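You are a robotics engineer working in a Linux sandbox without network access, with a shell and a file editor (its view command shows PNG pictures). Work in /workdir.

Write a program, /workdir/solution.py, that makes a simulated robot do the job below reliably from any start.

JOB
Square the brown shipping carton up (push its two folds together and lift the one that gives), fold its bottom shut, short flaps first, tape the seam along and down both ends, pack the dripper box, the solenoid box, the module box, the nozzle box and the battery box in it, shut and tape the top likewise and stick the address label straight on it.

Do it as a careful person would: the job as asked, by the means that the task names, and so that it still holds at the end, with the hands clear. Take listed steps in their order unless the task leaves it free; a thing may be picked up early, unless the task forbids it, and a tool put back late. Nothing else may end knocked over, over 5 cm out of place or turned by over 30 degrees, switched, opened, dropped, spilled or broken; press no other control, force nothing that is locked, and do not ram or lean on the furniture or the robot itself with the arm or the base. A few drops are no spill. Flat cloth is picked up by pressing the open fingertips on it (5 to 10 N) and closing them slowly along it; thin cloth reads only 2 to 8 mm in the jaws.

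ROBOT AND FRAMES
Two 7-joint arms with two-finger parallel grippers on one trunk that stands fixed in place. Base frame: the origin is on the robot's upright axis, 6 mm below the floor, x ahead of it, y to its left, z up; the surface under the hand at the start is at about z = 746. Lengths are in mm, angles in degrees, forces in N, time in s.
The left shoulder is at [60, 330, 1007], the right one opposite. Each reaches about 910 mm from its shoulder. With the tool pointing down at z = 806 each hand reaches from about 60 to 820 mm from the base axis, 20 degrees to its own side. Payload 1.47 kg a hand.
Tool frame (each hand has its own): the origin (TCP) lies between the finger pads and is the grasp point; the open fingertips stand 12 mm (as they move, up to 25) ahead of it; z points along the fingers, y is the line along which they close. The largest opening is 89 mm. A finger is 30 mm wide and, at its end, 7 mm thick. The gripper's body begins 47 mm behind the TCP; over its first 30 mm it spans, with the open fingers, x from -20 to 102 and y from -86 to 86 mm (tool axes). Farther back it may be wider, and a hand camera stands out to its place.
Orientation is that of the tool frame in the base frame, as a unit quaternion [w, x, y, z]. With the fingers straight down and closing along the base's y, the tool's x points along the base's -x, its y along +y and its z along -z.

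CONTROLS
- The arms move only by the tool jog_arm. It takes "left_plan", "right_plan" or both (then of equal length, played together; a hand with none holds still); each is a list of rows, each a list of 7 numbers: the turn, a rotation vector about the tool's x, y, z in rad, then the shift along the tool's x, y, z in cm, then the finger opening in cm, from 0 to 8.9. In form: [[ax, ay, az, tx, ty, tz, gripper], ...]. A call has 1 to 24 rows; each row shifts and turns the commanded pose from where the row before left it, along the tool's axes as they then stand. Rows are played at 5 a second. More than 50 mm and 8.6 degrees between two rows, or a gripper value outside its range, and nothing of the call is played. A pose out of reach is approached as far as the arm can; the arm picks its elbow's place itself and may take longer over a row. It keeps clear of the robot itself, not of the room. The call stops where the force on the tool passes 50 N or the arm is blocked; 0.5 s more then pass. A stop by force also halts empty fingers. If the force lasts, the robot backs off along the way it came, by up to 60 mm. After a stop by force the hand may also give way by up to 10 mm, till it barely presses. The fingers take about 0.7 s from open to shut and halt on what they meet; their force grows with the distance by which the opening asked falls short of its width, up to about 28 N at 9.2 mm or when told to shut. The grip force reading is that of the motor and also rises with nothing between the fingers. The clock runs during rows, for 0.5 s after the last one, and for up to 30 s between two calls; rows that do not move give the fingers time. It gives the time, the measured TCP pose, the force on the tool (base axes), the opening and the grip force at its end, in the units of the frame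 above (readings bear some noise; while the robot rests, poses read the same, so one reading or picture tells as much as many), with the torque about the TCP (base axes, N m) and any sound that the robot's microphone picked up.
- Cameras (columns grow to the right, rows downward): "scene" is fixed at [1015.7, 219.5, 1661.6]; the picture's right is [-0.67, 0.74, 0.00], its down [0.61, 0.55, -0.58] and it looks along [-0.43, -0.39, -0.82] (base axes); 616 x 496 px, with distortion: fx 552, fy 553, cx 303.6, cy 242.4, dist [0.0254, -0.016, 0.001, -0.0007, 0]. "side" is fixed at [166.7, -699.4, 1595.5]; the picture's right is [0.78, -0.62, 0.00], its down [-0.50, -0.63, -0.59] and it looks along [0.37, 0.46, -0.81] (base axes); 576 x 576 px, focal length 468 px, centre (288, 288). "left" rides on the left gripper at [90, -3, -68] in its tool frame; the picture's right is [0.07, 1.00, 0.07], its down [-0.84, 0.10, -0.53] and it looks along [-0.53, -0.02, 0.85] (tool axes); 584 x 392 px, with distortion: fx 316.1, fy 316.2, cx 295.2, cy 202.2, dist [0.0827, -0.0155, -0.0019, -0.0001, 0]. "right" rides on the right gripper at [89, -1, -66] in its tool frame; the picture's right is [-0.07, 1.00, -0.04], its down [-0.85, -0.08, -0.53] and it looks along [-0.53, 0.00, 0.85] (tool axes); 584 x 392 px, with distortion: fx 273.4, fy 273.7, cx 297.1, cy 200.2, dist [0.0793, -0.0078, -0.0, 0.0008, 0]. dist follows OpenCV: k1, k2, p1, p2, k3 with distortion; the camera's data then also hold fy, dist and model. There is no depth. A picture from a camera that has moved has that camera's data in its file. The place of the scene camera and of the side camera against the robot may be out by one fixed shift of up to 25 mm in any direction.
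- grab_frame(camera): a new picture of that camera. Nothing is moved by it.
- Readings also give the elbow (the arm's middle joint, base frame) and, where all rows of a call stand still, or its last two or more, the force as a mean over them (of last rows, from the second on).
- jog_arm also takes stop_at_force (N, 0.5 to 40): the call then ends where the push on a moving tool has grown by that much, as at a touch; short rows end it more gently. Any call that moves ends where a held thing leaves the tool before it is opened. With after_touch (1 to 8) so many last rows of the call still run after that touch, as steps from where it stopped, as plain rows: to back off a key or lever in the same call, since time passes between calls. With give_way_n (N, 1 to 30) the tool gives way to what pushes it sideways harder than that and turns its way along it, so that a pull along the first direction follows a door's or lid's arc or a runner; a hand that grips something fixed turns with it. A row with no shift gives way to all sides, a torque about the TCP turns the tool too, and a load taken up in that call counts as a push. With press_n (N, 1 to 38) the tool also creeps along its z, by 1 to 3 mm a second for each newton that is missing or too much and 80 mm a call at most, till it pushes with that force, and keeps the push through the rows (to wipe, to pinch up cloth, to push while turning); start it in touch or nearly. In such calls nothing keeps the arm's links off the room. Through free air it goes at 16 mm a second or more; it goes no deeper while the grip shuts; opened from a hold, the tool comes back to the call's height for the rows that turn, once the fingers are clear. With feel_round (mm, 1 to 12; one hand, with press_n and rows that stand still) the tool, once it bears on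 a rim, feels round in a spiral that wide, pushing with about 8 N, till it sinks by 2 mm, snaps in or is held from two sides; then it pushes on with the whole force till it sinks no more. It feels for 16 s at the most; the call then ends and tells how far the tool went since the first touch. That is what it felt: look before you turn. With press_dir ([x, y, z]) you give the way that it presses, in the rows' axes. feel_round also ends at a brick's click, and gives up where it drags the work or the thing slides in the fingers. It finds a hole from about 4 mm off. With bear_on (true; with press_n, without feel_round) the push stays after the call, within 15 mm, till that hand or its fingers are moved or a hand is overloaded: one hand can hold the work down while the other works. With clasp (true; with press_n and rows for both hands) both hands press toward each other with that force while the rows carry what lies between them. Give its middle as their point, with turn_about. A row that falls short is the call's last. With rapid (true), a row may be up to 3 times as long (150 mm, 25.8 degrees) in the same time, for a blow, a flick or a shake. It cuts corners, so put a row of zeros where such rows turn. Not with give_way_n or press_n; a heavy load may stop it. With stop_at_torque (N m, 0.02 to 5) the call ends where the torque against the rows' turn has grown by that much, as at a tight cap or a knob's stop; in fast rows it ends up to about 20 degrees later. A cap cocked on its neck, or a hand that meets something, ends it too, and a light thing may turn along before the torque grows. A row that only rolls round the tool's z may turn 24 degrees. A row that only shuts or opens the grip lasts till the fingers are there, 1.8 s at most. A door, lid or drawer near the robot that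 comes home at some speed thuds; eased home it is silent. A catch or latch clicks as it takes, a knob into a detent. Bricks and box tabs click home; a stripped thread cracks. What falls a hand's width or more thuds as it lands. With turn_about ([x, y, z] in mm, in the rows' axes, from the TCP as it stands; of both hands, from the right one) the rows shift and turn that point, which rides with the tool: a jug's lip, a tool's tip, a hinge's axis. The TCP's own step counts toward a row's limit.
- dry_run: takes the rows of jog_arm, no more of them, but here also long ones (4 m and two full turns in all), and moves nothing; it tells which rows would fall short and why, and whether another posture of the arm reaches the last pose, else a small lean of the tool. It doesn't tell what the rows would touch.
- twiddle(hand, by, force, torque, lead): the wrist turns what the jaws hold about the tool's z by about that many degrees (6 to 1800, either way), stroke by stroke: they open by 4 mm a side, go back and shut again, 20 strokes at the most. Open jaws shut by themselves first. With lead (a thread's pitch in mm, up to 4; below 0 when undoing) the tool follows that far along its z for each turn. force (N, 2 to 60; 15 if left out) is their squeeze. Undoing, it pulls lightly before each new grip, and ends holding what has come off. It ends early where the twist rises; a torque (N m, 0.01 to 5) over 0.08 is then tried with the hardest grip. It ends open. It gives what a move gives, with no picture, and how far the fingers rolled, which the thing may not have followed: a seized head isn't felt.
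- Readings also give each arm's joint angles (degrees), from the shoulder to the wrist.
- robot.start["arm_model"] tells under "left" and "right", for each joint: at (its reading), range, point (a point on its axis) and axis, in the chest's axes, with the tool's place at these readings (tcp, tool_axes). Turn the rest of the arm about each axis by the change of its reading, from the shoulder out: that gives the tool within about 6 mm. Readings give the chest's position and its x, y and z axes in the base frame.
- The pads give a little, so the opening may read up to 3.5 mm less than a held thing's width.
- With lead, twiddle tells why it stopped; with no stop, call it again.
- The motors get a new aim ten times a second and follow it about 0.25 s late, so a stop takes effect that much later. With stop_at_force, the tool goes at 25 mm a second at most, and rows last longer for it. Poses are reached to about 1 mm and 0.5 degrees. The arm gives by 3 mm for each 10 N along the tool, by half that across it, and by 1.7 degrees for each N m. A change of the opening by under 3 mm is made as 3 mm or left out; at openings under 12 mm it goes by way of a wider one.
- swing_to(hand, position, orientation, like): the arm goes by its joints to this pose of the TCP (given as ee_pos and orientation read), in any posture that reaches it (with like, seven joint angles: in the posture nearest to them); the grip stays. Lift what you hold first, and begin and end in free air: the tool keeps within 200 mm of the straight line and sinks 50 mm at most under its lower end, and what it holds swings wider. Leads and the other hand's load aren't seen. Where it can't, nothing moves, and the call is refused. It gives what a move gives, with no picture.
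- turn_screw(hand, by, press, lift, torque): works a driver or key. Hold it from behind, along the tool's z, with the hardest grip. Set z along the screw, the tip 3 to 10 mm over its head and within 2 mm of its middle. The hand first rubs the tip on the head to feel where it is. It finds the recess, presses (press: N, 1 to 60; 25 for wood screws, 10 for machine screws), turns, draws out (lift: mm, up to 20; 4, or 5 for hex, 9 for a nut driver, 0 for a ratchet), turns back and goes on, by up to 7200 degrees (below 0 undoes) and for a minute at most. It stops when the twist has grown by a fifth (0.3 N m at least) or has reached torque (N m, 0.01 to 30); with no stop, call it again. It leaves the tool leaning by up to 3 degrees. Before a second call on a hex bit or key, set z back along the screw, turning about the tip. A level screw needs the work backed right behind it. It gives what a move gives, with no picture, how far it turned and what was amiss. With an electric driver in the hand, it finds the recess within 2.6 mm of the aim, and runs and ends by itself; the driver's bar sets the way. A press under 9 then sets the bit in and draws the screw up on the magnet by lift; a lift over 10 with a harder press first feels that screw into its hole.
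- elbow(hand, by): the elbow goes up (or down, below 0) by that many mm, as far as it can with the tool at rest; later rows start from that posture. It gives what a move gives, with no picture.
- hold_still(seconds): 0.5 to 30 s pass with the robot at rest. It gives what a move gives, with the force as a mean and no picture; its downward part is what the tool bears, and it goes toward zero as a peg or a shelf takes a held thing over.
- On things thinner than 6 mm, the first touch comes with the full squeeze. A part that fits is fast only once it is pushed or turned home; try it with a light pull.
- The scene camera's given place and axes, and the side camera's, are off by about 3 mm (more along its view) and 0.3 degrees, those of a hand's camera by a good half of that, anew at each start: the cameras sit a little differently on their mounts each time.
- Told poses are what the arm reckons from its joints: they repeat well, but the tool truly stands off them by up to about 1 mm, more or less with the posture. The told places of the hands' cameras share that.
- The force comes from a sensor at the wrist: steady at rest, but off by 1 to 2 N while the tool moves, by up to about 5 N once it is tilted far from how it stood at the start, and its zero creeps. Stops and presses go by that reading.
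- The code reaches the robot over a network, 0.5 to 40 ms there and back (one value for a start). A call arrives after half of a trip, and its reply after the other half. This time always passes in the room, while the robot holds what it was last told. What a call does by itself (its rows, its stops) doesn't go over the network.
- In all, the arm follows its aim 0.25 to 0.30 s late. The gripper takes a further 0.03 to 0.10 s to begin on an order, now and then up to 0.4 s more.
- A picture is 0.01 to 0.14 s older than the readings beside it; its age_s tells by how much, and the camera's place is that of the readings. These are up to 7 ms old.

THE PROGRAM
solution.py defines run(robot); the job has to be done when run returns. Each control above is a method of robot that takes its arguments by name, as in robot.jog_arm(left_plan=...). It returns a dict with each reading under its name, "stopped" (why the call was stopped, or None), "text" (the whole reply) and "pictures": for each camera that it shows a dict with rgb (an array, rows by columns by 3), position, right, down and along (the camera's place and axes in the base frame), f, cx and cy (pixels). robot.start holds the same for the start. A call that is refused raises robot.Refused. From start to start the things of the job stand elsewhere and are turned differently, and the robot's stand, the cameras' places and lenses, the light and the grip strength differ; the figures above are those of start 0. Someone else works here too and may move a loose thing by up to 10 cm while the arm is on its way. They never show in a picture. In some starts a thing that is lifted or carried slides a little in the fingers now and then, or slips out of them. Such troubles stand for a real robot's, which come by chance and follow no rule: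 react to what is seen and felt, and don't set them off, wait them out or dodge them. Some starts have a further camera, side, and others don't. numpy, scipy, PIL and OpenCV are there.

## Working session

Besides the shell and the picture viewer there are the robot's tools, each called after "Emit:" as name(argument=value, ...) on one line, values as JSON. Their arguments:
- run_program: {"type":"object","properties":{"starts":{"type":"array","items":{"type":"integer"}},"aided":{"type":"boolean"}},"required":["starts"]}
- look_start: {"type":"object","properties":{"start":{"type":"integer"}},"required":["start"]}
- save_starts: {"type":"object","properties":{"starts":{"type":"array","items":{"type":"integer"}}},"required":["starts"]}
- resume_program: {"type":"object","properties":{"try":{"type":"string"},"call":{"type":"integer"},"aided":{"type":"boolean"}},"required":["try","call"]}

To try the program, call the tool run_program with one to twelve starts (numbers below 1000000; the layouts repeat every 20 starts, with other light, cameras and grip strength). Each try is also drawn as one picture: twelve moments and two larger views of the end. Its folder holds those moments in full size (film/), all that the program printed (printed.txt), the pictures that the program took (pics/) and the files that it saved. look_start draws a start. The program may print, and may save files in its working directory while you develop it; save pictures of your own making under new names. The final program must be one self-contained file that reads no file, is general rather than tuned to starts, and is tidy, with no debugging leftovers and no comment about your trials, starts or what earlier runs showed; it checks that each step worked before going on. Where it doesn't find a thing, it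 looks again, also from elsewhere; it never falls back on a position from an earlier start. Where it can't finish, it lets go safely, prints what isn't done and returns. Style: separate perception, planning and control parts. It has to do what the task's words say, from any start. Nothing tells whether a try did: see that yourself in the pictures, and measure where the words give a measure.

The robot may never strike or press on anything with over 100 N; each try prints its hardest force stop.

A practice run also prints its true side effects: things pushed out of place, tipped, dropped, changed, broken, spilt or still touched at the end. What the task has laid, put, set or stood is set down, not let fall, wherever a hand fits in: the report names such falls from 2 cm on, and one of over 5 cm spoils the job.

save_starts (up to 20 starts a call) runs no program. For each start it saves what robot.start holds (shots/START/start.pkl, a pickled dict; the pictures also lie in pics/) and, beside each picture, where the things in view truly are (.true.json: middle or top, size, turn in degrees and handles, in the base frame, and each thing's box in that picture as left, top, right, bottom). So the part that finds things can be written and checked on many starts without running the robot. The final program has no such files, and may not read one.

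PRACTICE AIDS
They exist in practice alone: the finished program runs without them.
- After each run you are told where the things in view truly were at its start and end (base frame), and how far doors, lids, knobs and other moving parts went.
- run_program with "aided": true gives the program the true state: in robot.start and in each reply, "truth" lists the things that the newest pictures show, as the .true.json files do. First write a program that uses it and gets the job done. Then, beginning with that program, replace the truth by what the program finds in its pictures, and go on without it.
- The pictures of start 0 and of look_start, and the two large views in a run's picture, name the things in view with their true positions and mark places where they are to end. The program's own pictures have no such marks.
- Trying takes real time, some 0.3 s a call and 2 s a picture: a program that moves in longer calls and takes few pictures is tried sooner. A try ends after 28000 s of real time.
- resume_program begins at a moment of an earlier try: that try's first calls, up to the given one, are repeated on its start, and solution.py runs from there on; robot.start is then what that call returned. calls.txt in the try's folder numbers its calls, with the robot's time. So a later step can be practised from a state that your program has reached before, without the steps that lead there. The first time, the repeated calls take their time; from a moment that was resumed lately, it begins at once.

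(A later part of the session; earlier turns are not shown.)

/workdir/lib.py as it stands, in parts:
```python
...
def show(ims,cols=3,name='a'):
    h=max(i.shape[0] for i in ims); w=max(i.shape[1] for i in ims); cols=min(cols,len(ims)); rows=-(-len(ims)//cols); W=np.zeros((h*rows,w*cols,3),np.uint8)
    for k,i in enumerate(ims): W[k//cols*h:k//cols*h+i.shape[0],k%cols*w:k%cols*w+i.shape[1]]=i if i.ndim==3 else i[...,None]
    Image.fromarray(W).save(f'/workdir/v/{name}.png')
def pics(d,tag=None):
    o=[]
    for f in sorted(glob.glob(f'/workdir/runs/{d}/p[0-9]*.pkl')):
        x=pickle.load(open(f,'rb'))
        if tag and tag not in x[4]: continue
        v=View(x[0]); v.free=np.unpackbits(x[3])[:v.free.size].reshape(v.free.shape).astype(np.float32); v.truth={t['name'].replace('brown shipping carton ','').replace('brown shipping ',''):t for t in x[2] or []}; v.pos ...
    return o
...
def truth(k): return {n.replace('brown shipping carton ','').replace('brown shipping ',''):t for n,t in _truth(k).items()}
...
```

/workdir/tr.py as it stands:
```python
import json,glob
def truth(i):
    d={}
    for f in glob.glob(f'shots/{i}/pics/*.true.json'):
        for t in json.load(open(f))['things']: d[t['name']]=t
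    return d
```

```bash
cd /workdir && ./tr 062_63 120 140; cat lib.py; ls runs 2>/dev/null | tail -5; ls | head -80
```

```text
#120 pic right
#121 t225 picture._approach | r [ 577. -431.4 1010.9] F[0.3 0.4 0.1] w88.8 
#122 t226 picture._approach | r [ 575.7 -430.1 1010.8] F[0.2 0.2 0.2] w88.8 
#123 pic right
#124 t230 take_gun._approach | r [ 627.3 -490.2 877.4] F[ 0.7 -0.6 0.4] w55.9 
#125 t231 take_gun._approach | r [ 627.9 -490.7 878.9] F[ 0.7 -0.7 0.6] w55.9 
#126 t236 take_gun.move | r [ 627.7 -490.3 768.6] F[ 0.8 -0.7 0.6] w55.9 
#127 pic right
#128 t237 take_gun.grip | r [ 627.7 -490.4 769. ] F[ 1.4 -0.7 0.6] w22.1 
#129 t238 take_gun.shift | r [ 627.9 -491.7 781. ] F[ 0.7 -0.6 -3.9] w22.1 
#130 t240 take_gun.shift | r [ 627.9 -490.8 882.2] F[ 0.6 -0.3 0.5] w0.0 {'stopped': 'stopped in row 4 (right hand): the held thing left the tool; '}
#131 t242 clear_hands.withdraw | r [ 628.4 -490. 1009.3] F[ 0.8 -0.5 0.6] w0.0 
#132 t244 picture._approach | r [ 631. -485.4 1010.7] F[ 0. -0.3 0.3] w88.8 
#133 pic right
#134 t246 picture._approach | r [ 590.6 -553.6 1046.4] F[ 0.2 -0.4 0.6] w88.8 
#135 pic right
#136 t249 picture._approach | r [ 590.8 -379.6 1067.9] F[0. 0. 0.] w88.8 
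#137 pic right
#138 t251 picture._approach | r [ 540.3 -484.9 1129.4] F[ 0.3 -0.2 0.5] w88.8 
#139 pic right
#140 t253 picture._approach | r [ 468.5 -217.9 1112.6] F[-0.4 -0.2 0.1] w88.8 
import glob, pickle
exec(''.join(open(f).read() for f in sorted(glob.glob('/workdir/parts/*.py'))))
np.set_printoptions(precision=1, suppress=True, linewidth=200)
def start(k): return pickle.load(open(f'/workdir/shots/{k}/start.pkl','rb'))
from PIL import Image
def pic(run,n,cam): 
    x=pickle.load(open(glob.glob(f'/workdir/runs/{run:03d}_*/p{n:04d}_{cam}.pkl')[0],'rb')); return View(x[0]),x[1],x[2]
def ortho(v,O,a,b,ra,rb,res=.25,grid=20):
    A=np.arange(*ra,res); B=np.arange(*rb,res)
    im=v.sample(O+A[None,:,None]*a+B[:,None,None]*b,v.rgb).copy()
    if grid:
        o=im.copy()
        for x in range(math.ceil(ra[0]/grid)*grid,int(ra[1]),grid): k=int((x-ra[0])/res); cv2.line(o,(k,0),(k,len(B)),(0,255,255),1); cv2.putText(im,str(x),(k+2,12),0,.4,(255,255,0)); cv2.putText(o,str(x),(k+2,12),0,.4,(255,255,0))
        for x in range(math.ceil(rb[0]/grid)*grid,int(rb[1]),grid): k=int((x-rb[0])/res); cv2.line(o,(0,k),(len(A),k),(0,255,255),1); cv2.putText(im,str(x),(2,k-2),0,.4,(255,255,0)); cv2.putText(o,str(x),(2,k-2),0,.4,(255,255,0))
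        im=(im*.7+o*.3).astype(np.uint8)
    return im
def show(ims,cols=3,name='a'):
    h=max(i.shape[0] for i in ims); w=max(i.shape[1] for i in ims); cols=min(cols,len(ims)); rows=-(-len(ims)//cols); W=np.zeros((h*rows,w*cols,3),np.uint8)
    for k,i in enumerate(ims): W[k//cols*h:k//cols*h+i.shape[0],k%cols*w:k%cols*w+i.shape[1]]=i if i.ndim==3 else i[...,None]
    Image.fromarray(W).save(f'/workdir/v/{name}.png')
def pics(d,tag=None):
    o=[]
    for f in sorted(glob.glob(f'/workdir/runs/{d}/p[0-9]*.pkl')):
        x=pickle.load(open(f,'rb'))
        if tag and tag not in x[4]: continue
        v=View(x[0]); v.free=np.unpackbits(x[3])[:v.free.size].reshape(v.free.shape).astype(np.float32); v.truth={t['name'].replace('brown shipping carton ','').replace('brown shipping ',''):t for t in x[2] or []}; v.poses={h:Pose(*p[2]) for h,p in x[1].items()}; v.file=f; v.tag=x[4]; o.append(v)
    return o
from types import SimpleNamespace as NS
from tr import truth as _truth
def truth(k): return {n.replace('brown shipping carton ','').replace('brown shipping ',''):t for n,t in _truth(k).items()}
def sviews(k):
    s=start(k); h=Hands(NS(start=s)); return [h.view(s['pictures'][c]) for c in OTHER]
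def tblock(t): return Block(vec(*t['centre']),rot(Z,t['yaw']),vec(*t['size'])/2)
061_start59
062_start44
062_start47
062_start49
062_start63
__pycache__
b
dg.py
ed.py
hist.py
lib.py
m
mk
mkscenes.py
mkscenes2.py
mkscenes3.py
mock.py
mont.py
ortho.py
ov.py
p
parts
parts_dev
pics
plan_view.py
recs.py
runs
scenes
shots
solution.py
src
st.py
start0
t_arm.py
t_att.py
t_carton.py
t_held.py
t_survey.py
tr
tr.py
v
```

```bash
cd /workdir && python3 -c "
from lib import *
P=pics('062_start63')
P=[v for v in P if int(v.file.split('/p')[-1][:4])>=123]
print([v.file[-16:] for v in P])
show([v.rgb for v in P[:6]],3)
for v in P[:3]: print({k:t for k,t in v.truth.items() if 'gun' in k or 'red' in k})
"; sed -n 1,76p parts/40_moves.py
```

```text
['/p0123_right.pkl', '/p0127_right.pkl', '/p0133_right.pkl', '/p0135_right.pkl', '/p0137_right.pkl', '/p0139_right.pkl', '/p0142_right.pkl', '/p0144_right.pkl', '/p0147_right.pkl', '/p0150_right.pkl', '/p0154_right.pkl', '/p0156_right.pkl', '/p0158_right.pkl', '/p0160_right.pkl', '/p0163_right.pkl', '/p0166_right.pkl', '/p0168_right.pkl', '/p0170_right.pkl', '/p0174_right.pkl', '/p0176_right.pkl', '/p0179_right.pkl', '/p0182_right.pkl', '/p0184_right.pkl', '/p0186_right.pkl', '/p0188_right.pkl', '/p0190_right.pkl', '/p0194_right.pkl', '/p0196_right.pkl', '/p0199_right.pkl', '/p0202_right.pkl', '/p0205_right.pkl', '/p0208_right.pkl', '/p0210_right.pkl', '/p0212_right.pkl', '/p0217_right.pkl', '/p0219_right.pkl', '/p0221_right.pkl', '/p0223_right.pkl', '/p0226_right.pkl', '/p0228_right.pkl', '/p0230_right.pkl', '/p0232_right.pkl', '/p0236_right.pkl', '/p0238_right.pkl', '/p0241_right.pkl', '/p0244_right.pkl', '/p0246_right.pkl', '/p0249_right.pkl', '/p0252_right.pkl', '/p0254_right.pkl']
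{}
{'red tape gun': {'name': 'red tape gun', 'centre': [629.0, -429.0, 768.0], 'size': [307.0, 125.0, 58.0], 'yaw': 71.0, 'tilt': 0, 'foot_top_z': [739.0, 797.0], 'handles': [[615.0, -523.0, 768.0]]}}
{}
Stage = namedtuple("Stage", "paths step touch", defaults=(40.0, None))
Stage.__doc__ = "Paths by hand, played together at `step` mm a row; a force of `touch` ends them."


def whole(stages):
    paths = {}
    for stage in stages:
        for hand, path in stage.paths.items():
            paths.setdefault(hand, []).extend(path)
    return paths


def both(pose_of, *arguments):
    """The same path for either hand: one pose for each tuple of arguments."""
    return {hand: [pose_of(hand, *values) for values in arguments] for hand in OTHER}


def sweep(first, last, step=10):
    return np.linspace(first, last, 1 + math.ceil(abs(last - first) / step))


def leaning(x, lean):
    """Tool axes with the fingers down, tipped by an angle toward x, the side of the camera."""
    return frame(x * sind(lean) - Z * cosd(lean), x)


def viewing_poses(target, reach, direction, near):
    """Poses from which a hand's camera sees a point along a direction, those most like a given pose first."""
    camera, sight = vec(90, 0, -67), rot(Y, -24)
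    turns = [frame(direction, heading(yaw)) @ sight.T for yaw in range(0, 360, 45)]
    turns.sort(key=lambda R: angle_between(R, near.R))
    return [Pose(target - unit(direction) * reach - R @ camera, R, WIDE) for R in turns]


def upright_turns(near):
    return sorted((leaning(heading(yaw), 0) for yaw in range(0, 360, 45)), key=lambda R: angle_between(R, near.R))


def room_at(points, bench, things):
    """How far points lie from the nearest thing, and within the bench's edges."""
    inside = (bench.half - np.abs((points - bench.centre) @ bench.R))[..., :2].min(-1)
    return np.min([thing.distance(points) for thing in things], 0), inside


def free_spots(bench, things, near, radius):
    """Points of the bench with room around them, the roomier and nearer ones first."""
    points = Block(bench.at(0, 0, bench.half[2]), bench.R, bench.half * (1, 1, 0)).points(20)
    room = np.minimum(*room_at(points + Z * 5, bench, things))
    order = np.argsort(np.linalg.norm((points - near)[:, :2], axis=1) / 4 - np.minimum(room, radius + 40))
    return points[order[room[order] > radius]]


def spread_out(places, ideal, scale, suits, most):
    """Some suitable places that differ from each other, from the one nearest to an ideal on."""
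    chosen = []
    for place in sorted(map(np.array, places), key=lambda place: norm((place - ideal) / scale)):
        if len(chosen) < most and all(norm((place - other) / scale) > 0.8 for other in chosen) and suits(place):
            chosen.append(place)
            yield place


@lru_cache(maxsize=None)
def hand_points(opening):
    return np.vstack([part.points(10 if i < 6 else 25) for i, part in enumerate(hand_blocks(opening))])


def hand_gap(poses, blocks):
    """The least distance between the gripper, in some poses, and some blocks."""
    points = np.vstack([pose.p + hand_points(round(pose.g)) @ pose.R.T for pose in poses])
    return min((block.distance(points).min() for block in blocks), default=np.inf)


def from_above(pose, height=110):
    return [shifted(pose, Z * height), pose]
```

View /workdir/v/a.png

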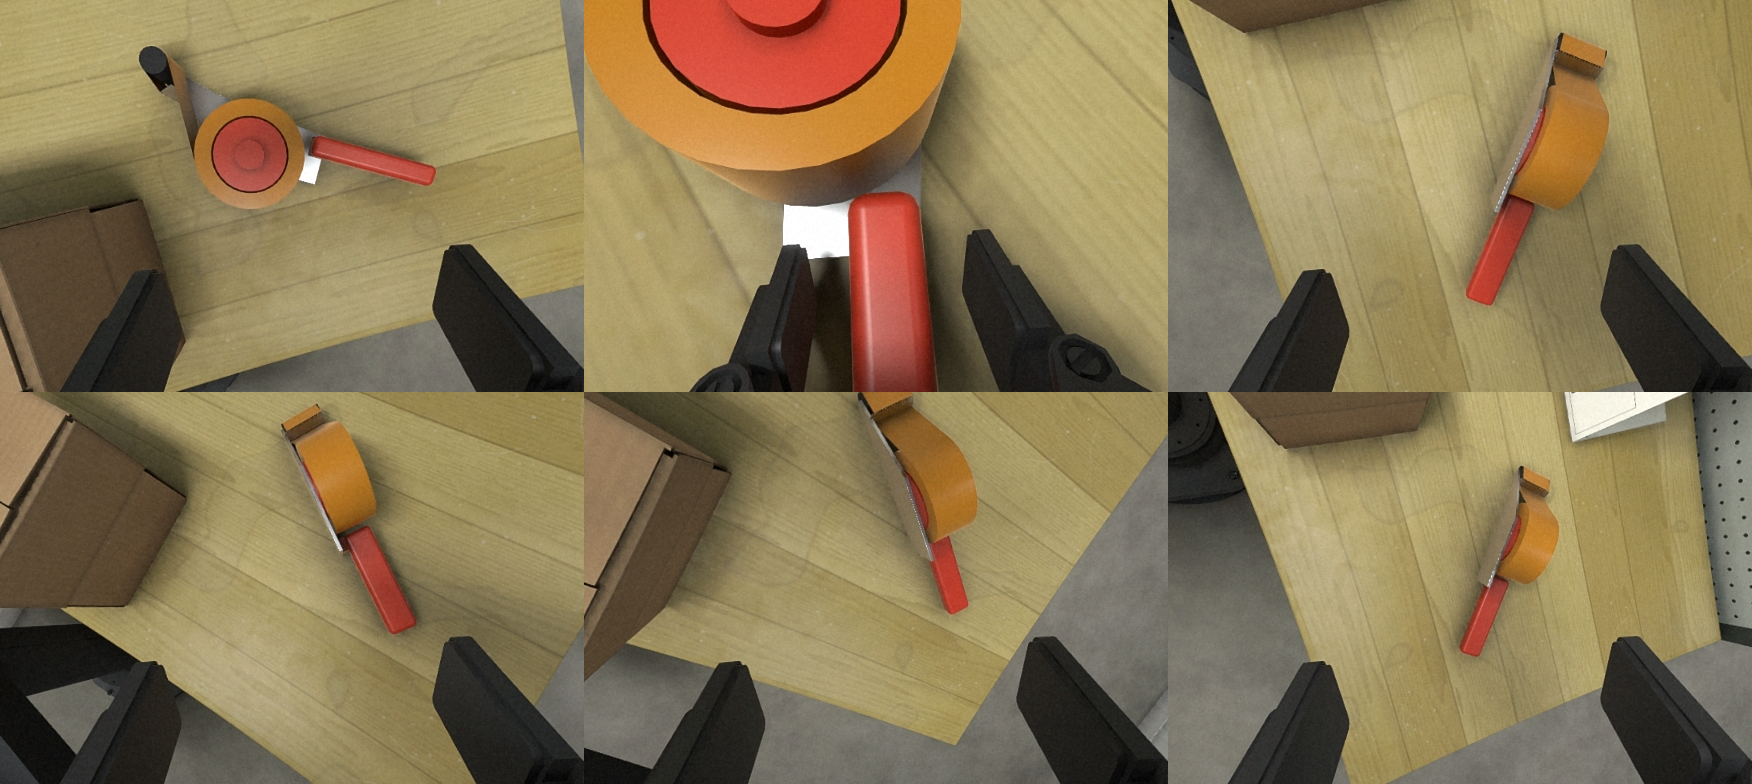

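```bash
cd /workdir && cat ed.py && sed -n 1,66p parts/45_scene.py && sed -n 101,165p parts/30_planning.py && cat parts_dev/main.py
```

```text
def sub(p,*pairs):
    import glob
    p=p if '/' in p else glob.glob('/workdir/parts/'+p+'*')[0]; s=open(p).read()
    for a,b in pairs:
        if isinstance(a,tuple):
            i=s.index(a[0]); j=s.index(a[1],i) if a[1] else len(s); s=s[:i]+b+s[j:]
        else:
            assert a in s,a; s=s.replace(a,b)
    open(p,'w').write(s)

NEAR_CARTON = ("carton", "bench")
NEAR_LABEL = ("label", "feeder", "bench")
NEAR_THINGS = (*NEAR_CARTON, "gun", "feeder", "label", *BOX_SIZES)
BEST_PLACE = vec(480, -165, -80)        # x, y and yaw at which the two arms work best on the carton
FLIPS = [{LEFT: left, RIGHT: right} for left in (1, -1) for right in (1, -1)]


def least(margins):
    """The least of some margins; they are worked out only as long as none rules the matter out."""
    result = np.inf
    for margin in margins:
        result = min(result, margin)
        if result <= 0:
            break
    return result


def first_good(rated, enough=16):
    """Of some pairs of a margin and a choice, the first with enough margin, or else the one with the most."""
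    best = 0, None
    for pair in rated:
        best = max(best, pair, key=score_of)
        if best[0] >= enough:
            break
    return best


def ranked(rated, enough=12):
    """The choices that have any margin: first those with enough, in their order."""
    return [choice for margin, choice in sorted(rated, key=lambda pair: -min(pair[0], enough)) if margin > 0]


def chosen(rated, wanted, enough=14):
    margin, choice = first_good(rated, enough)
    if margin <= 0:
        raise Failed(f"there is no {wanted}")
    return choice


class Scene:
    """What is known about the things on the bench, and the choices of places and grips that follow from it."""

    def __init__(self, planner):
        self.planner, self.obstacles = planner, planner.obstacles
        self.level = self.bench = self.carton = None
        self.packed = {}

    def things(self, *left_out):
        """The blocks of what stands on and around the bench."""
        shapes = {"gun": gun_blocks, "label": label_blocks}
        return [part for name, block in self.obstacles.items() if name not in ("bench", "mast", *left_out)
                for part in (shapes[name](block) if name in shapes else [block])]

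    def carton_bulk(self, carton, shut=False):
        height = carton.centre[2] - self.level
        width, top = (STANDING, SIDE + 2) if abs(height - LYING) < 10 else (SIDE + 4, LID if shut else STANDING)
        return spanning((-END - 4, END + 4), (-width, width), (-height, top), carton.centre, carton.R)

    def note_carton(self, carton, shut=False):
        self.carton, self.obstacles["carton"] = carton, self.carton_bulk(carton, shut)

    def in_carton(self, box):
        return self.obstacles["carton"].distance(box.centre) < -5

    def margin(self, stages):
class MotionPlanner:
    """Chooses postures and ways that keep the arms within their ranges and off the room.

    `other` is the bulk of the other arm. `touched` names the obstacles, or the other hand,
    that the hand itself is meant to come close to; the arm still keeps off them.
    """

    def __init__(self, start):
        chest = vec(*start["chest position"])
        self.arms = {hand: Arm(start["arm_model"][hand], chest) for hand in OTHER}
        self.obstacles = {"mast": Block(chest, np.eye(3), vec(40, 40, 900))}
        self.loads = {LEFT: None, RIGHT: None}

    def supposing(self, loads=(), **obstacles):
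        """A planner for a later time, when loads and obstacles have changed; None stands for a thing that is gone."""
        later = copy.copy(self)
        later.loads = {**self.loads, **dict(loads)}
        later.obstacles = {name: block for name, block in {**self.obstacles, **obstacles}.items() if block}
        return later

    def mind_wall(self, bulk):
        """An arm has touched something. If that can have been the wall, the wall is nearer than it seemed."""
        wall = self.obstacles["wall"]
        gap = (wall.distance(bulk.centres) - bulk.radii).min()
        if gap < 30:
            self.obstacles["wall"] = wall._replace(half=wall.half + max(gap + 4, 0))

    @staticmethod
    def rows(path, start=None):
        return densify({0: start or path[0]}, {0: path}, 35, 8)[0]

    def bulk(self, hand, postures, opening):
        few = postures[np.unique(np.linspace(0, len(postures) - 1, 7).astype(int))]
        return Bulk(*self.arms[hand].balls(few, opening, self.loads[hand]))

    def clearance(self, hand, q, opening, other=None, touched=()):
        arm, links = self.arms[hand], len(Arm.ARM_RADII)
        centres, radii = arm.balls(q, opening, self.loads[hand])
        gap = arm.self_clearance(centres, radii)
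        for theirs in [] if other is None else other.centres:
            apart = distance.cdist(centres.reshape(-1, 3), theirs).reshape(centres.shape[:-1] + (len(theirs),))
            if OTHER[hand] in touched:
                apart[..., links:, links:] = np.inf
            gap = np.minimum(gap, (apart - radii[:, None] - other.radii).min((-1, -2)))
        for name, block in self.obstacles.items():
            count = links if name in touched else None
            gap = np.minimum(gap, (block.distance(centres[..., :count, :]) - radii[:count]).min(-1))
        return gap

    def rate(self, hand, starts, rows, other=None, touched=()):
        """Score the rows as played from each starting posture; above zero means safe."""
        arm = self.arms[hand]
        trail, good = arm.follow(starts, rows)
        score = np.full(len(starts), -1e3)
        if good.any():
            q = trail[good]
            gap = self.clearance(hand, q, rows[-1].g, None if other and other.late else other, touched).min(1)
            gap = np.minimum(gap, self.clearance(hand, q[:, -1], rows[-1].g, other, touched))
            slack = np.minimum(q - arm.limits[:, 0], arm.limits[:, 1] - q).min((1, 2))
            jump = np.abs(np.diff(np.concatenate([starts[good, None], q], 1), axis=1)).max((1, 2))
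            bend = q[..., 3].min(1)
            score[good] = np.min([gap, 1.5 * (slack - 4), 2.5 * (26 - jump), bend - 32], 0)
        return score, trail

    def straight_way(self, hand, q, here, path, other, beside, touched):
def start_job(b):
    j = Job(b); j.done = []
    if b.jobstate: j.__dict__.update(b.jobstate[0]); j.scene.__dict__.update(b.jobstate[1])
    b.job = j; return j
def main(b):
    j = start_job(b)
    for name, step in j.steps():
        if name in j.done: continue
        try: step()
        except Failed:
            print('EXC', ' > '.join(f'{f.name}:{f.lineno}' for f in traceback.extract_tb(sys.exc_info()[2])[1:]), repr(sys.exc_info()[1])[:300], f'#{b.n}')
            if not MOCK: j.let_go()
            return
        j.done.append(name); print(f"== #{b.n} cpu{time.process_time():.0f} {name}" if MOCK else f"#{b.n} {name.replace(' the', '').replace('pack ', '')[:4]};", end='\n' if MOCK else ' ')
        if UNTIL and UNTIL in name: return
    j.clear_hands()
_chosen = chosen
def chosen(rated, wanted, enough=14):
    t = time.process_time(); m, c = first_good(rated, enough); bl = [x for x in ([c] if isinstance(c, Block) else c or []) if isinstance(x, Block)]
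    if m < 9 or bl and (MOCK or m < 14) or 'hold' in wanted: print('  chose', wanted[:14], round(m), bl and (bl[-1].centre[:2].round().tolist(), round(bl[-1].yaw)) or '')
    return _chosen([(m, c)], wanted)
_fc = fit_carton
def fit_carton(view, state, guess):
    r = _fc(view, state, guess); d = r and ((r[0].centre - guess.centre) @ guess.R)[:2]
    if not r or min(fit_carton.q) < .70 or norm(d) > (20 if state == 'tube' else 10) or abs(r[1]) > (8 if state == 'tube' else 3): print('  fit', state, np.round(fit_carton.q, 2).tolist(), d, r and np.array([r[0].yaw - guess.yaw, r[1]]))
    return r
_fg = gun_offset
def gun_offset(view, gun):
    r = _fg(view, gun)
    if norm(r) > 8: print('  gun', r)
    return r
_bl = box_lies_at
def box_lies_at(view, name, box):
    r = _bl(view, name, box); q = box_lies_at.r
    if not r or norm(q[1]) > 7: print('  close', name, round(q[0]), q[1][:2], round(q[2]))
    return r
_un = Hands.unload; _ld = Hands.load
def _inhand(s, hand, name):
    t = s.T.get({'gun': 'red tape gun', 'label': 'address label'}.get(name, name + ' box'))
    return t and name in BOX_SIZES and [(vec(*t['centre']) - s.pose(hand).p) @ s.pose(hand).R]
def _load(s, hand, name, balls): _ld(s, hand, name, balls); s.S['in'] = _inhand(s, hand, name)
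def _unload(s, hand):
    a, c = s.S.get('in'), _inhand(s, hand, s.loads[hand].name)
    if a and c and norm(a[0] - c[0]) > 3 and not MOCK: print(f'  #{s.n} slid', c[0] - a[0])
    _un(s, hand)
Hands.load, Hands.unload = _load, _unload
```

```bash
cd /workdir && sed -n 167,240p parts/40_moves.py; W=150 ./tr 062_49 343 354
```

```text
class Flaps:
    """Paths for folding the upper flaps of the carton and for holding them shut.

    A push from the side would only shove the light carton away. So a fingertip bears down on the
    flap's edge, which pins the carton, and leads it inward till the flap can be pressed from above.
    Each such path begins over the edge, and its second pose is on the edge.
    """

    def __init__(self, carton):
        self.carton = carton
        self.u, self.n = carton.R[:, 0], carton.R[:, 1]
        self.low = leaning(self.u * cosd(33) - self.n * sind(33), 55)

    def point(self, out, angle, radius, along=0):
        """A point of the flap of the wall that faces `out`."""
        reach, hinge = (END, SHORT_HINGE) if abs(out @ self.u) > 0.5 else (SIDE, LONG_HINGE)
        return self.carton.at(along, 0, hinge) + out * (reach - 1) + (Z * cosd(angle) - out * sind(angle)) * radius

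    def on_face(self, out, angle, R, along=0):
        normal = out * cosd(angle) + Z * sind(angle)
        return touching(self.point(out, angle, 60, along) + 2 * normal, normal, R)

    def by_edge(self, out, along, turn_at):
        path = [tip_pose(self.point(out, angle, FLAP - sunk, along), turn_at(angle))
                for angle, sunk in ((0, 5), (8, 5), (16, 4), (24, 3), (32, 2), (42, 1))]
        return [shifted(path[0], Z * 40)] + path

    def short(self, hand, angle):
        def turn_at(angle):
            return leaning(self.u, -OUTWARD[hand] * min(10 + angle * 0.4, 25))

        out = OUTWARD[hand] * self.u
        return self.by_edge(out, 0, turn_at) + [self.on_face(out, a, turn_at(a)) for a in sweep(70, angle)]

    def off_short(self, hand, angle):
        path = self.short(hand, angle)
        return path[:6:-1] + [shifted(path[6], Z * 55 + OUTWARD[hand] * self.u * 30)]

    def across_short(self, above):
        """Wide open over both short flaps, leaning back from the far long flap."""
        back = 2 + np.clip(above - 15, 0, 50) / 2
        return touching(self.carton.at(0, -back, SHORT_HINGE + 2 + above), Z, leaning(self.n, 12), WIDE)

    def far(self):
        def turn_at(angle):
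            return rot(self.u, -min(14 + angle * 0.4, 30)) @ frame(self.u * 0.55 - Z, self.n)

        return self.by_edge(self.n, -65, turn_at) + [self.on_face(self.n, a, turn_at(a), -65) for a in (60, 75, 90)]

    def near(self):
        """It ends with the fingertip across the seam, holding both long flaps."""
        def turn_at(angle):
            return leaning(self.n, 10 - angle / 9)

        return (self.by_edge(-self.n, 45, turn_at)
                + [tip_pose(self.point(-self.n, angle, FLAP, 45), turn_at(angle)) for angle in (58, 74, 90)])

    def on_seam(self, above):
        return tip_pose(self.carton.at(-80, 0, LID + above), self.low, 56, x=-15)

    def on_corner(self, above):
        return tip_pose(self.carton.at(-80, 66, LID + above), self.low, 0, x=-15)

    def to_seam(self):
        return [shifted(self.far()[-1], Z * 35), self.on_seam(35), self.on_seam(0)]

    def to_corner(self):
        return [opened(self.on_seam(20), 62), self.on_corner(20), self.on_corner(0)]

    def left_path(self):
        """All that the left hand does from the long flaps on till the seam is taped."""
        return self.far() + self.to_seam() + self.to_corner()


#343 t641 lead_flaps.move | l [ 518.5 -198.1 851.5] F[-0.1 0.2 4.3] w0.0 | r [ 541.5 -315.3 850.9] F[-0.7 -1.6 4.3] w0.0 
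#344 t650 hold_ fold_short.wait 
#345 t653 fold_short.move | l [ 511.3 -166.8 972.5] F[ 0.2 -0.6 0. ] w0.0 | r [ 545.8 -345.1 972.4] F[-0.7 0.1 -0.3] w0.0 
#346 t655 swing fold_long._approach | l [ 566.5 -175.8 978.5] F[-0.4 -0.8 -0.1] w0.0 
#347 t657 swing fold_long._approach | l [ 611.2 -161.8 978.9] F[-0.4 -0.6 -0.2] w0.0 
#348 t660 fold_long._approach | r [ 500.3 -260.2 981.2] F[-0.6 -0.5 -0.4] w88.8 
#349 t662 fold_long.move | r [ 525. -256.6 905.3] F[-0.5 -0.5 -0.1] w88.8 
#350 t664 fold_long.move | r [ 526. -256.3 842.6] F[ 0. -0.4 4.6] w89.7 
#351 t665 lead_flaps.move | l [ 611.2 -162.6 943.5] F[-0.6 0.1 4.6] w0.0 
#352 t666 press_along.bear | l [ 612.3 -162.4 942.9] F[-1. 1. 7.9] w0.0 
#353 t667 press_along.bear | l [ 612.2 -162.3 942.8] F[-0.3 0.7 9. ] w0.0 
#354 t668 clear_hands.withdraw | l [ 611.5 -163.4 998.9] F[-0.4 -0.7 0.1] w0.0 
```

```bash
cd /workdir && sed -n '/^def carton_lines/,$p' parts/24_carton.py | head -5; grep -n "^def \|^class \|^[A-Z_]* = " parts/24_carton.py; sed -n '52,145p' parts/24_carton.py
```

```text
1:def pieces(*corners, length=45):
10:class Edges:
28:def moved(segments, places):
35:def slot_candidates(views, z):
58:def find_flat_carton(views, level):
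76:def rectangle(x, y, z):
80:MOUTH = {"mouth away": 1, "mouth near": -1}     # the carton on its side, with one end taped
83:def carton_edges(state, skew):
101:def shows_hollow(view, segments):
109:def fit_carton(view, state, guess):
140:def shows_tape(view, line, across):
        _, score, _, spot = cv2.minMaxLoc(pair)
        column, row = turn @ (*spot, 1)
        found.append((score, vec(*(grid[0, 0] + pitch * vec(row, column, 0)), angle + 90)))
    return [place for score, place in sorted(found, key=lambda pair: -pair[0])[:3] if score > 0.06]


def find_flat_carton(views, level):
    """The flat carton. Its slots lie nearer to the fold of the short wall, which tells left from right."""
    left, right, wide = 1 - 2 * SIDE, 2 * END - 5, FLAT_HALF[1]
    outline = pieces((0, wide, 0), (right, wide, -2), (right, -wide, -2), (0, -wide, 0),
                     (left, -wide, -6), (left, wide, -6), (0, wide, 0))
    slots = [segment for x in (-2, 2) for side in (-1, 1) for segment in pieces((x, side * 47, 0), (x, side * 131, 0))]
    places = [place + (0, 0, 0, turn) for place in slot_candidates(views, level + 13) for turn in (0, 180)]
    for blur in (2.0, 0.7):
        edges = [Edges(view, blur) for view in views]
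        rated = [climb(lambda x: sum(edge.contrast(moved(outline + slots, np.insert(x, 2, level + 13))).sum() for edge in edges),
                       [np.delete(place, 2)], vec(3, 3, 1)) for place in places]
        places = [np.insert(x, 2, level + 13) for _, x in sorted(rated, key=lambda pair: -pair[0])]
    if not places:
        return None
    *slot, yaw = places[0]
    return placed(slot + heading(yaw) * (left + right) / 2, level + FLAT_HALF[2], wrap(yaw), FLAT_HALF)


def rectangle(x, y, z):
    return pieces((x, y, z), (-x, y, z), (-x, -y, z), (x, -y, z), (x, y, z))


MOUTH = {"mouth away": 1, "mouth near": -1}     # the carton on its side, with one end taped


def carton_edges(state, skew):
    """The edges that the erect carton shows from above, in its own frame. The lying tube is seen from its left."""
    if state == "tube":
        segments = (rectangle(END - 2, STANDING, SIDE)
                    + pieces((-END, 133, SIDE), (-END, 133, -SIDE), (-END, -133, -SIDE), (-END, -133, SIDE)))
    elif state in MOUTH:
        segments = rectangle(END - 2, SIDE, SIDE) + MOUTH[state] * (STANDING - SIDE) * Y
    elif state == "open":
        segments = 2 * rectangle(END, SIDE, STANDING - 3) + rectangle(END - 4, SIDE - 4, STANDING - 3)
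    else:
        segments = rectangle(END, SIDE, LID - 3)
        for y in (-1.3, 1.3) if state == "shut" else (-TAPE, TAPE):
            segments += pieces((-100, y, LID), (100, y, LID))
    segments = np.array(segments, float)
    segments[..., 0] += sind(skew) * segments[..., 2 if state == "tube" else 1]
    return segments


def shows_hollow(view, segments):
    """Whether the highest of some edges ring a hollow, whose walls differ in shade, rather than a plain face."""
    rim = segments[segments[:, :, 2].min(1) > segments[..., 2].max() - 1, 0]
    points = np.vstack([rim + (rim.mean(0) - rim) * share for share in np.linspace(0.15, 0.9, 6)])
    shades = view.sample(points, cv2.blur(view.tones[..., 0], (5, 5)))[view.sees(points)]
    return len(shades) > 0 and np.ptp(np.percentile(shades, (15, 85))) > 0.18


def fit_carton(view, state, guess):
    """The erect carton, near a guess or up to a hand's length off it, and by what angle its walls are askew."""
    coarse, fine, z = Edges(view, 2.2), Edges(view, 0.8), guess.centre[2]

    def segments(x):
        return moved(carton_edges(state, x[3]), (x[0], x[1], z, x[2]))[0]

    found = []
    for reach, turn in ((24, 8), (126, 32)):
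        shifts = np.arange(-reach, reach + 1, 6)
        places = np.array(list(itertools.product(shifts, shifts, [0], [0]))) + (*guess.centre, guess.yaw)
        starts = []
        for angle in range(-turn, turn + 1, 4):
            score = coarse.contrast(moved(carton_edges(state, 0), places + (0, 0, 0, angle))).sum(1)
            starts.append(vec(*places[score.argmax(), :2], guess.yaw + angle, 0))
        if state == "tube":
            starts += [start + (*heading(start[2])[:2] * -SIDE * sind(skew), 0, skew) for start in starts for skew in (-8, 8, 16, 24)]
        for edges in (coarse, fine):
            starts = [climb(lambda x: edges.contrast(segments(x)).sum(), starts, vec(3, 3, 1.5, 2), 3)[1]]
        x, y, yaw, skew = best = starts[0]
        seen = view.sees(segments(best)).all(1)
        likely = seen.mean() > 0.55 and (state != "open" or shows_hollow(view, segments(best)))
        quality = fine.contrast(segments(best))[seen].mean() if likely else 0
        found.append((quality, (carton_at((x, y), z, yaw), skew)))
        if quality > 0.72:
            break
    quality, result = max(found, key=score_of)
    fit_carton.q = [q for q, _ in found]
    return result if quality > 0.6 else None


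def shows_tape(view, line, across):
    """Whether all of a line is more orange than the board to both sides of it."""
    rows = [np.linspace(*line, 12) + across * side * 2 * TAPE for side in (-1, 0, 1)]
    before, tape, behind = (view.sample(row, cv2.blur(view.tones[..., 1:].sum(-1), (3, 3))) for row in rows)
    return np.mean(tape > np.minimum(before, behind) + 0.1) > 0.6
```

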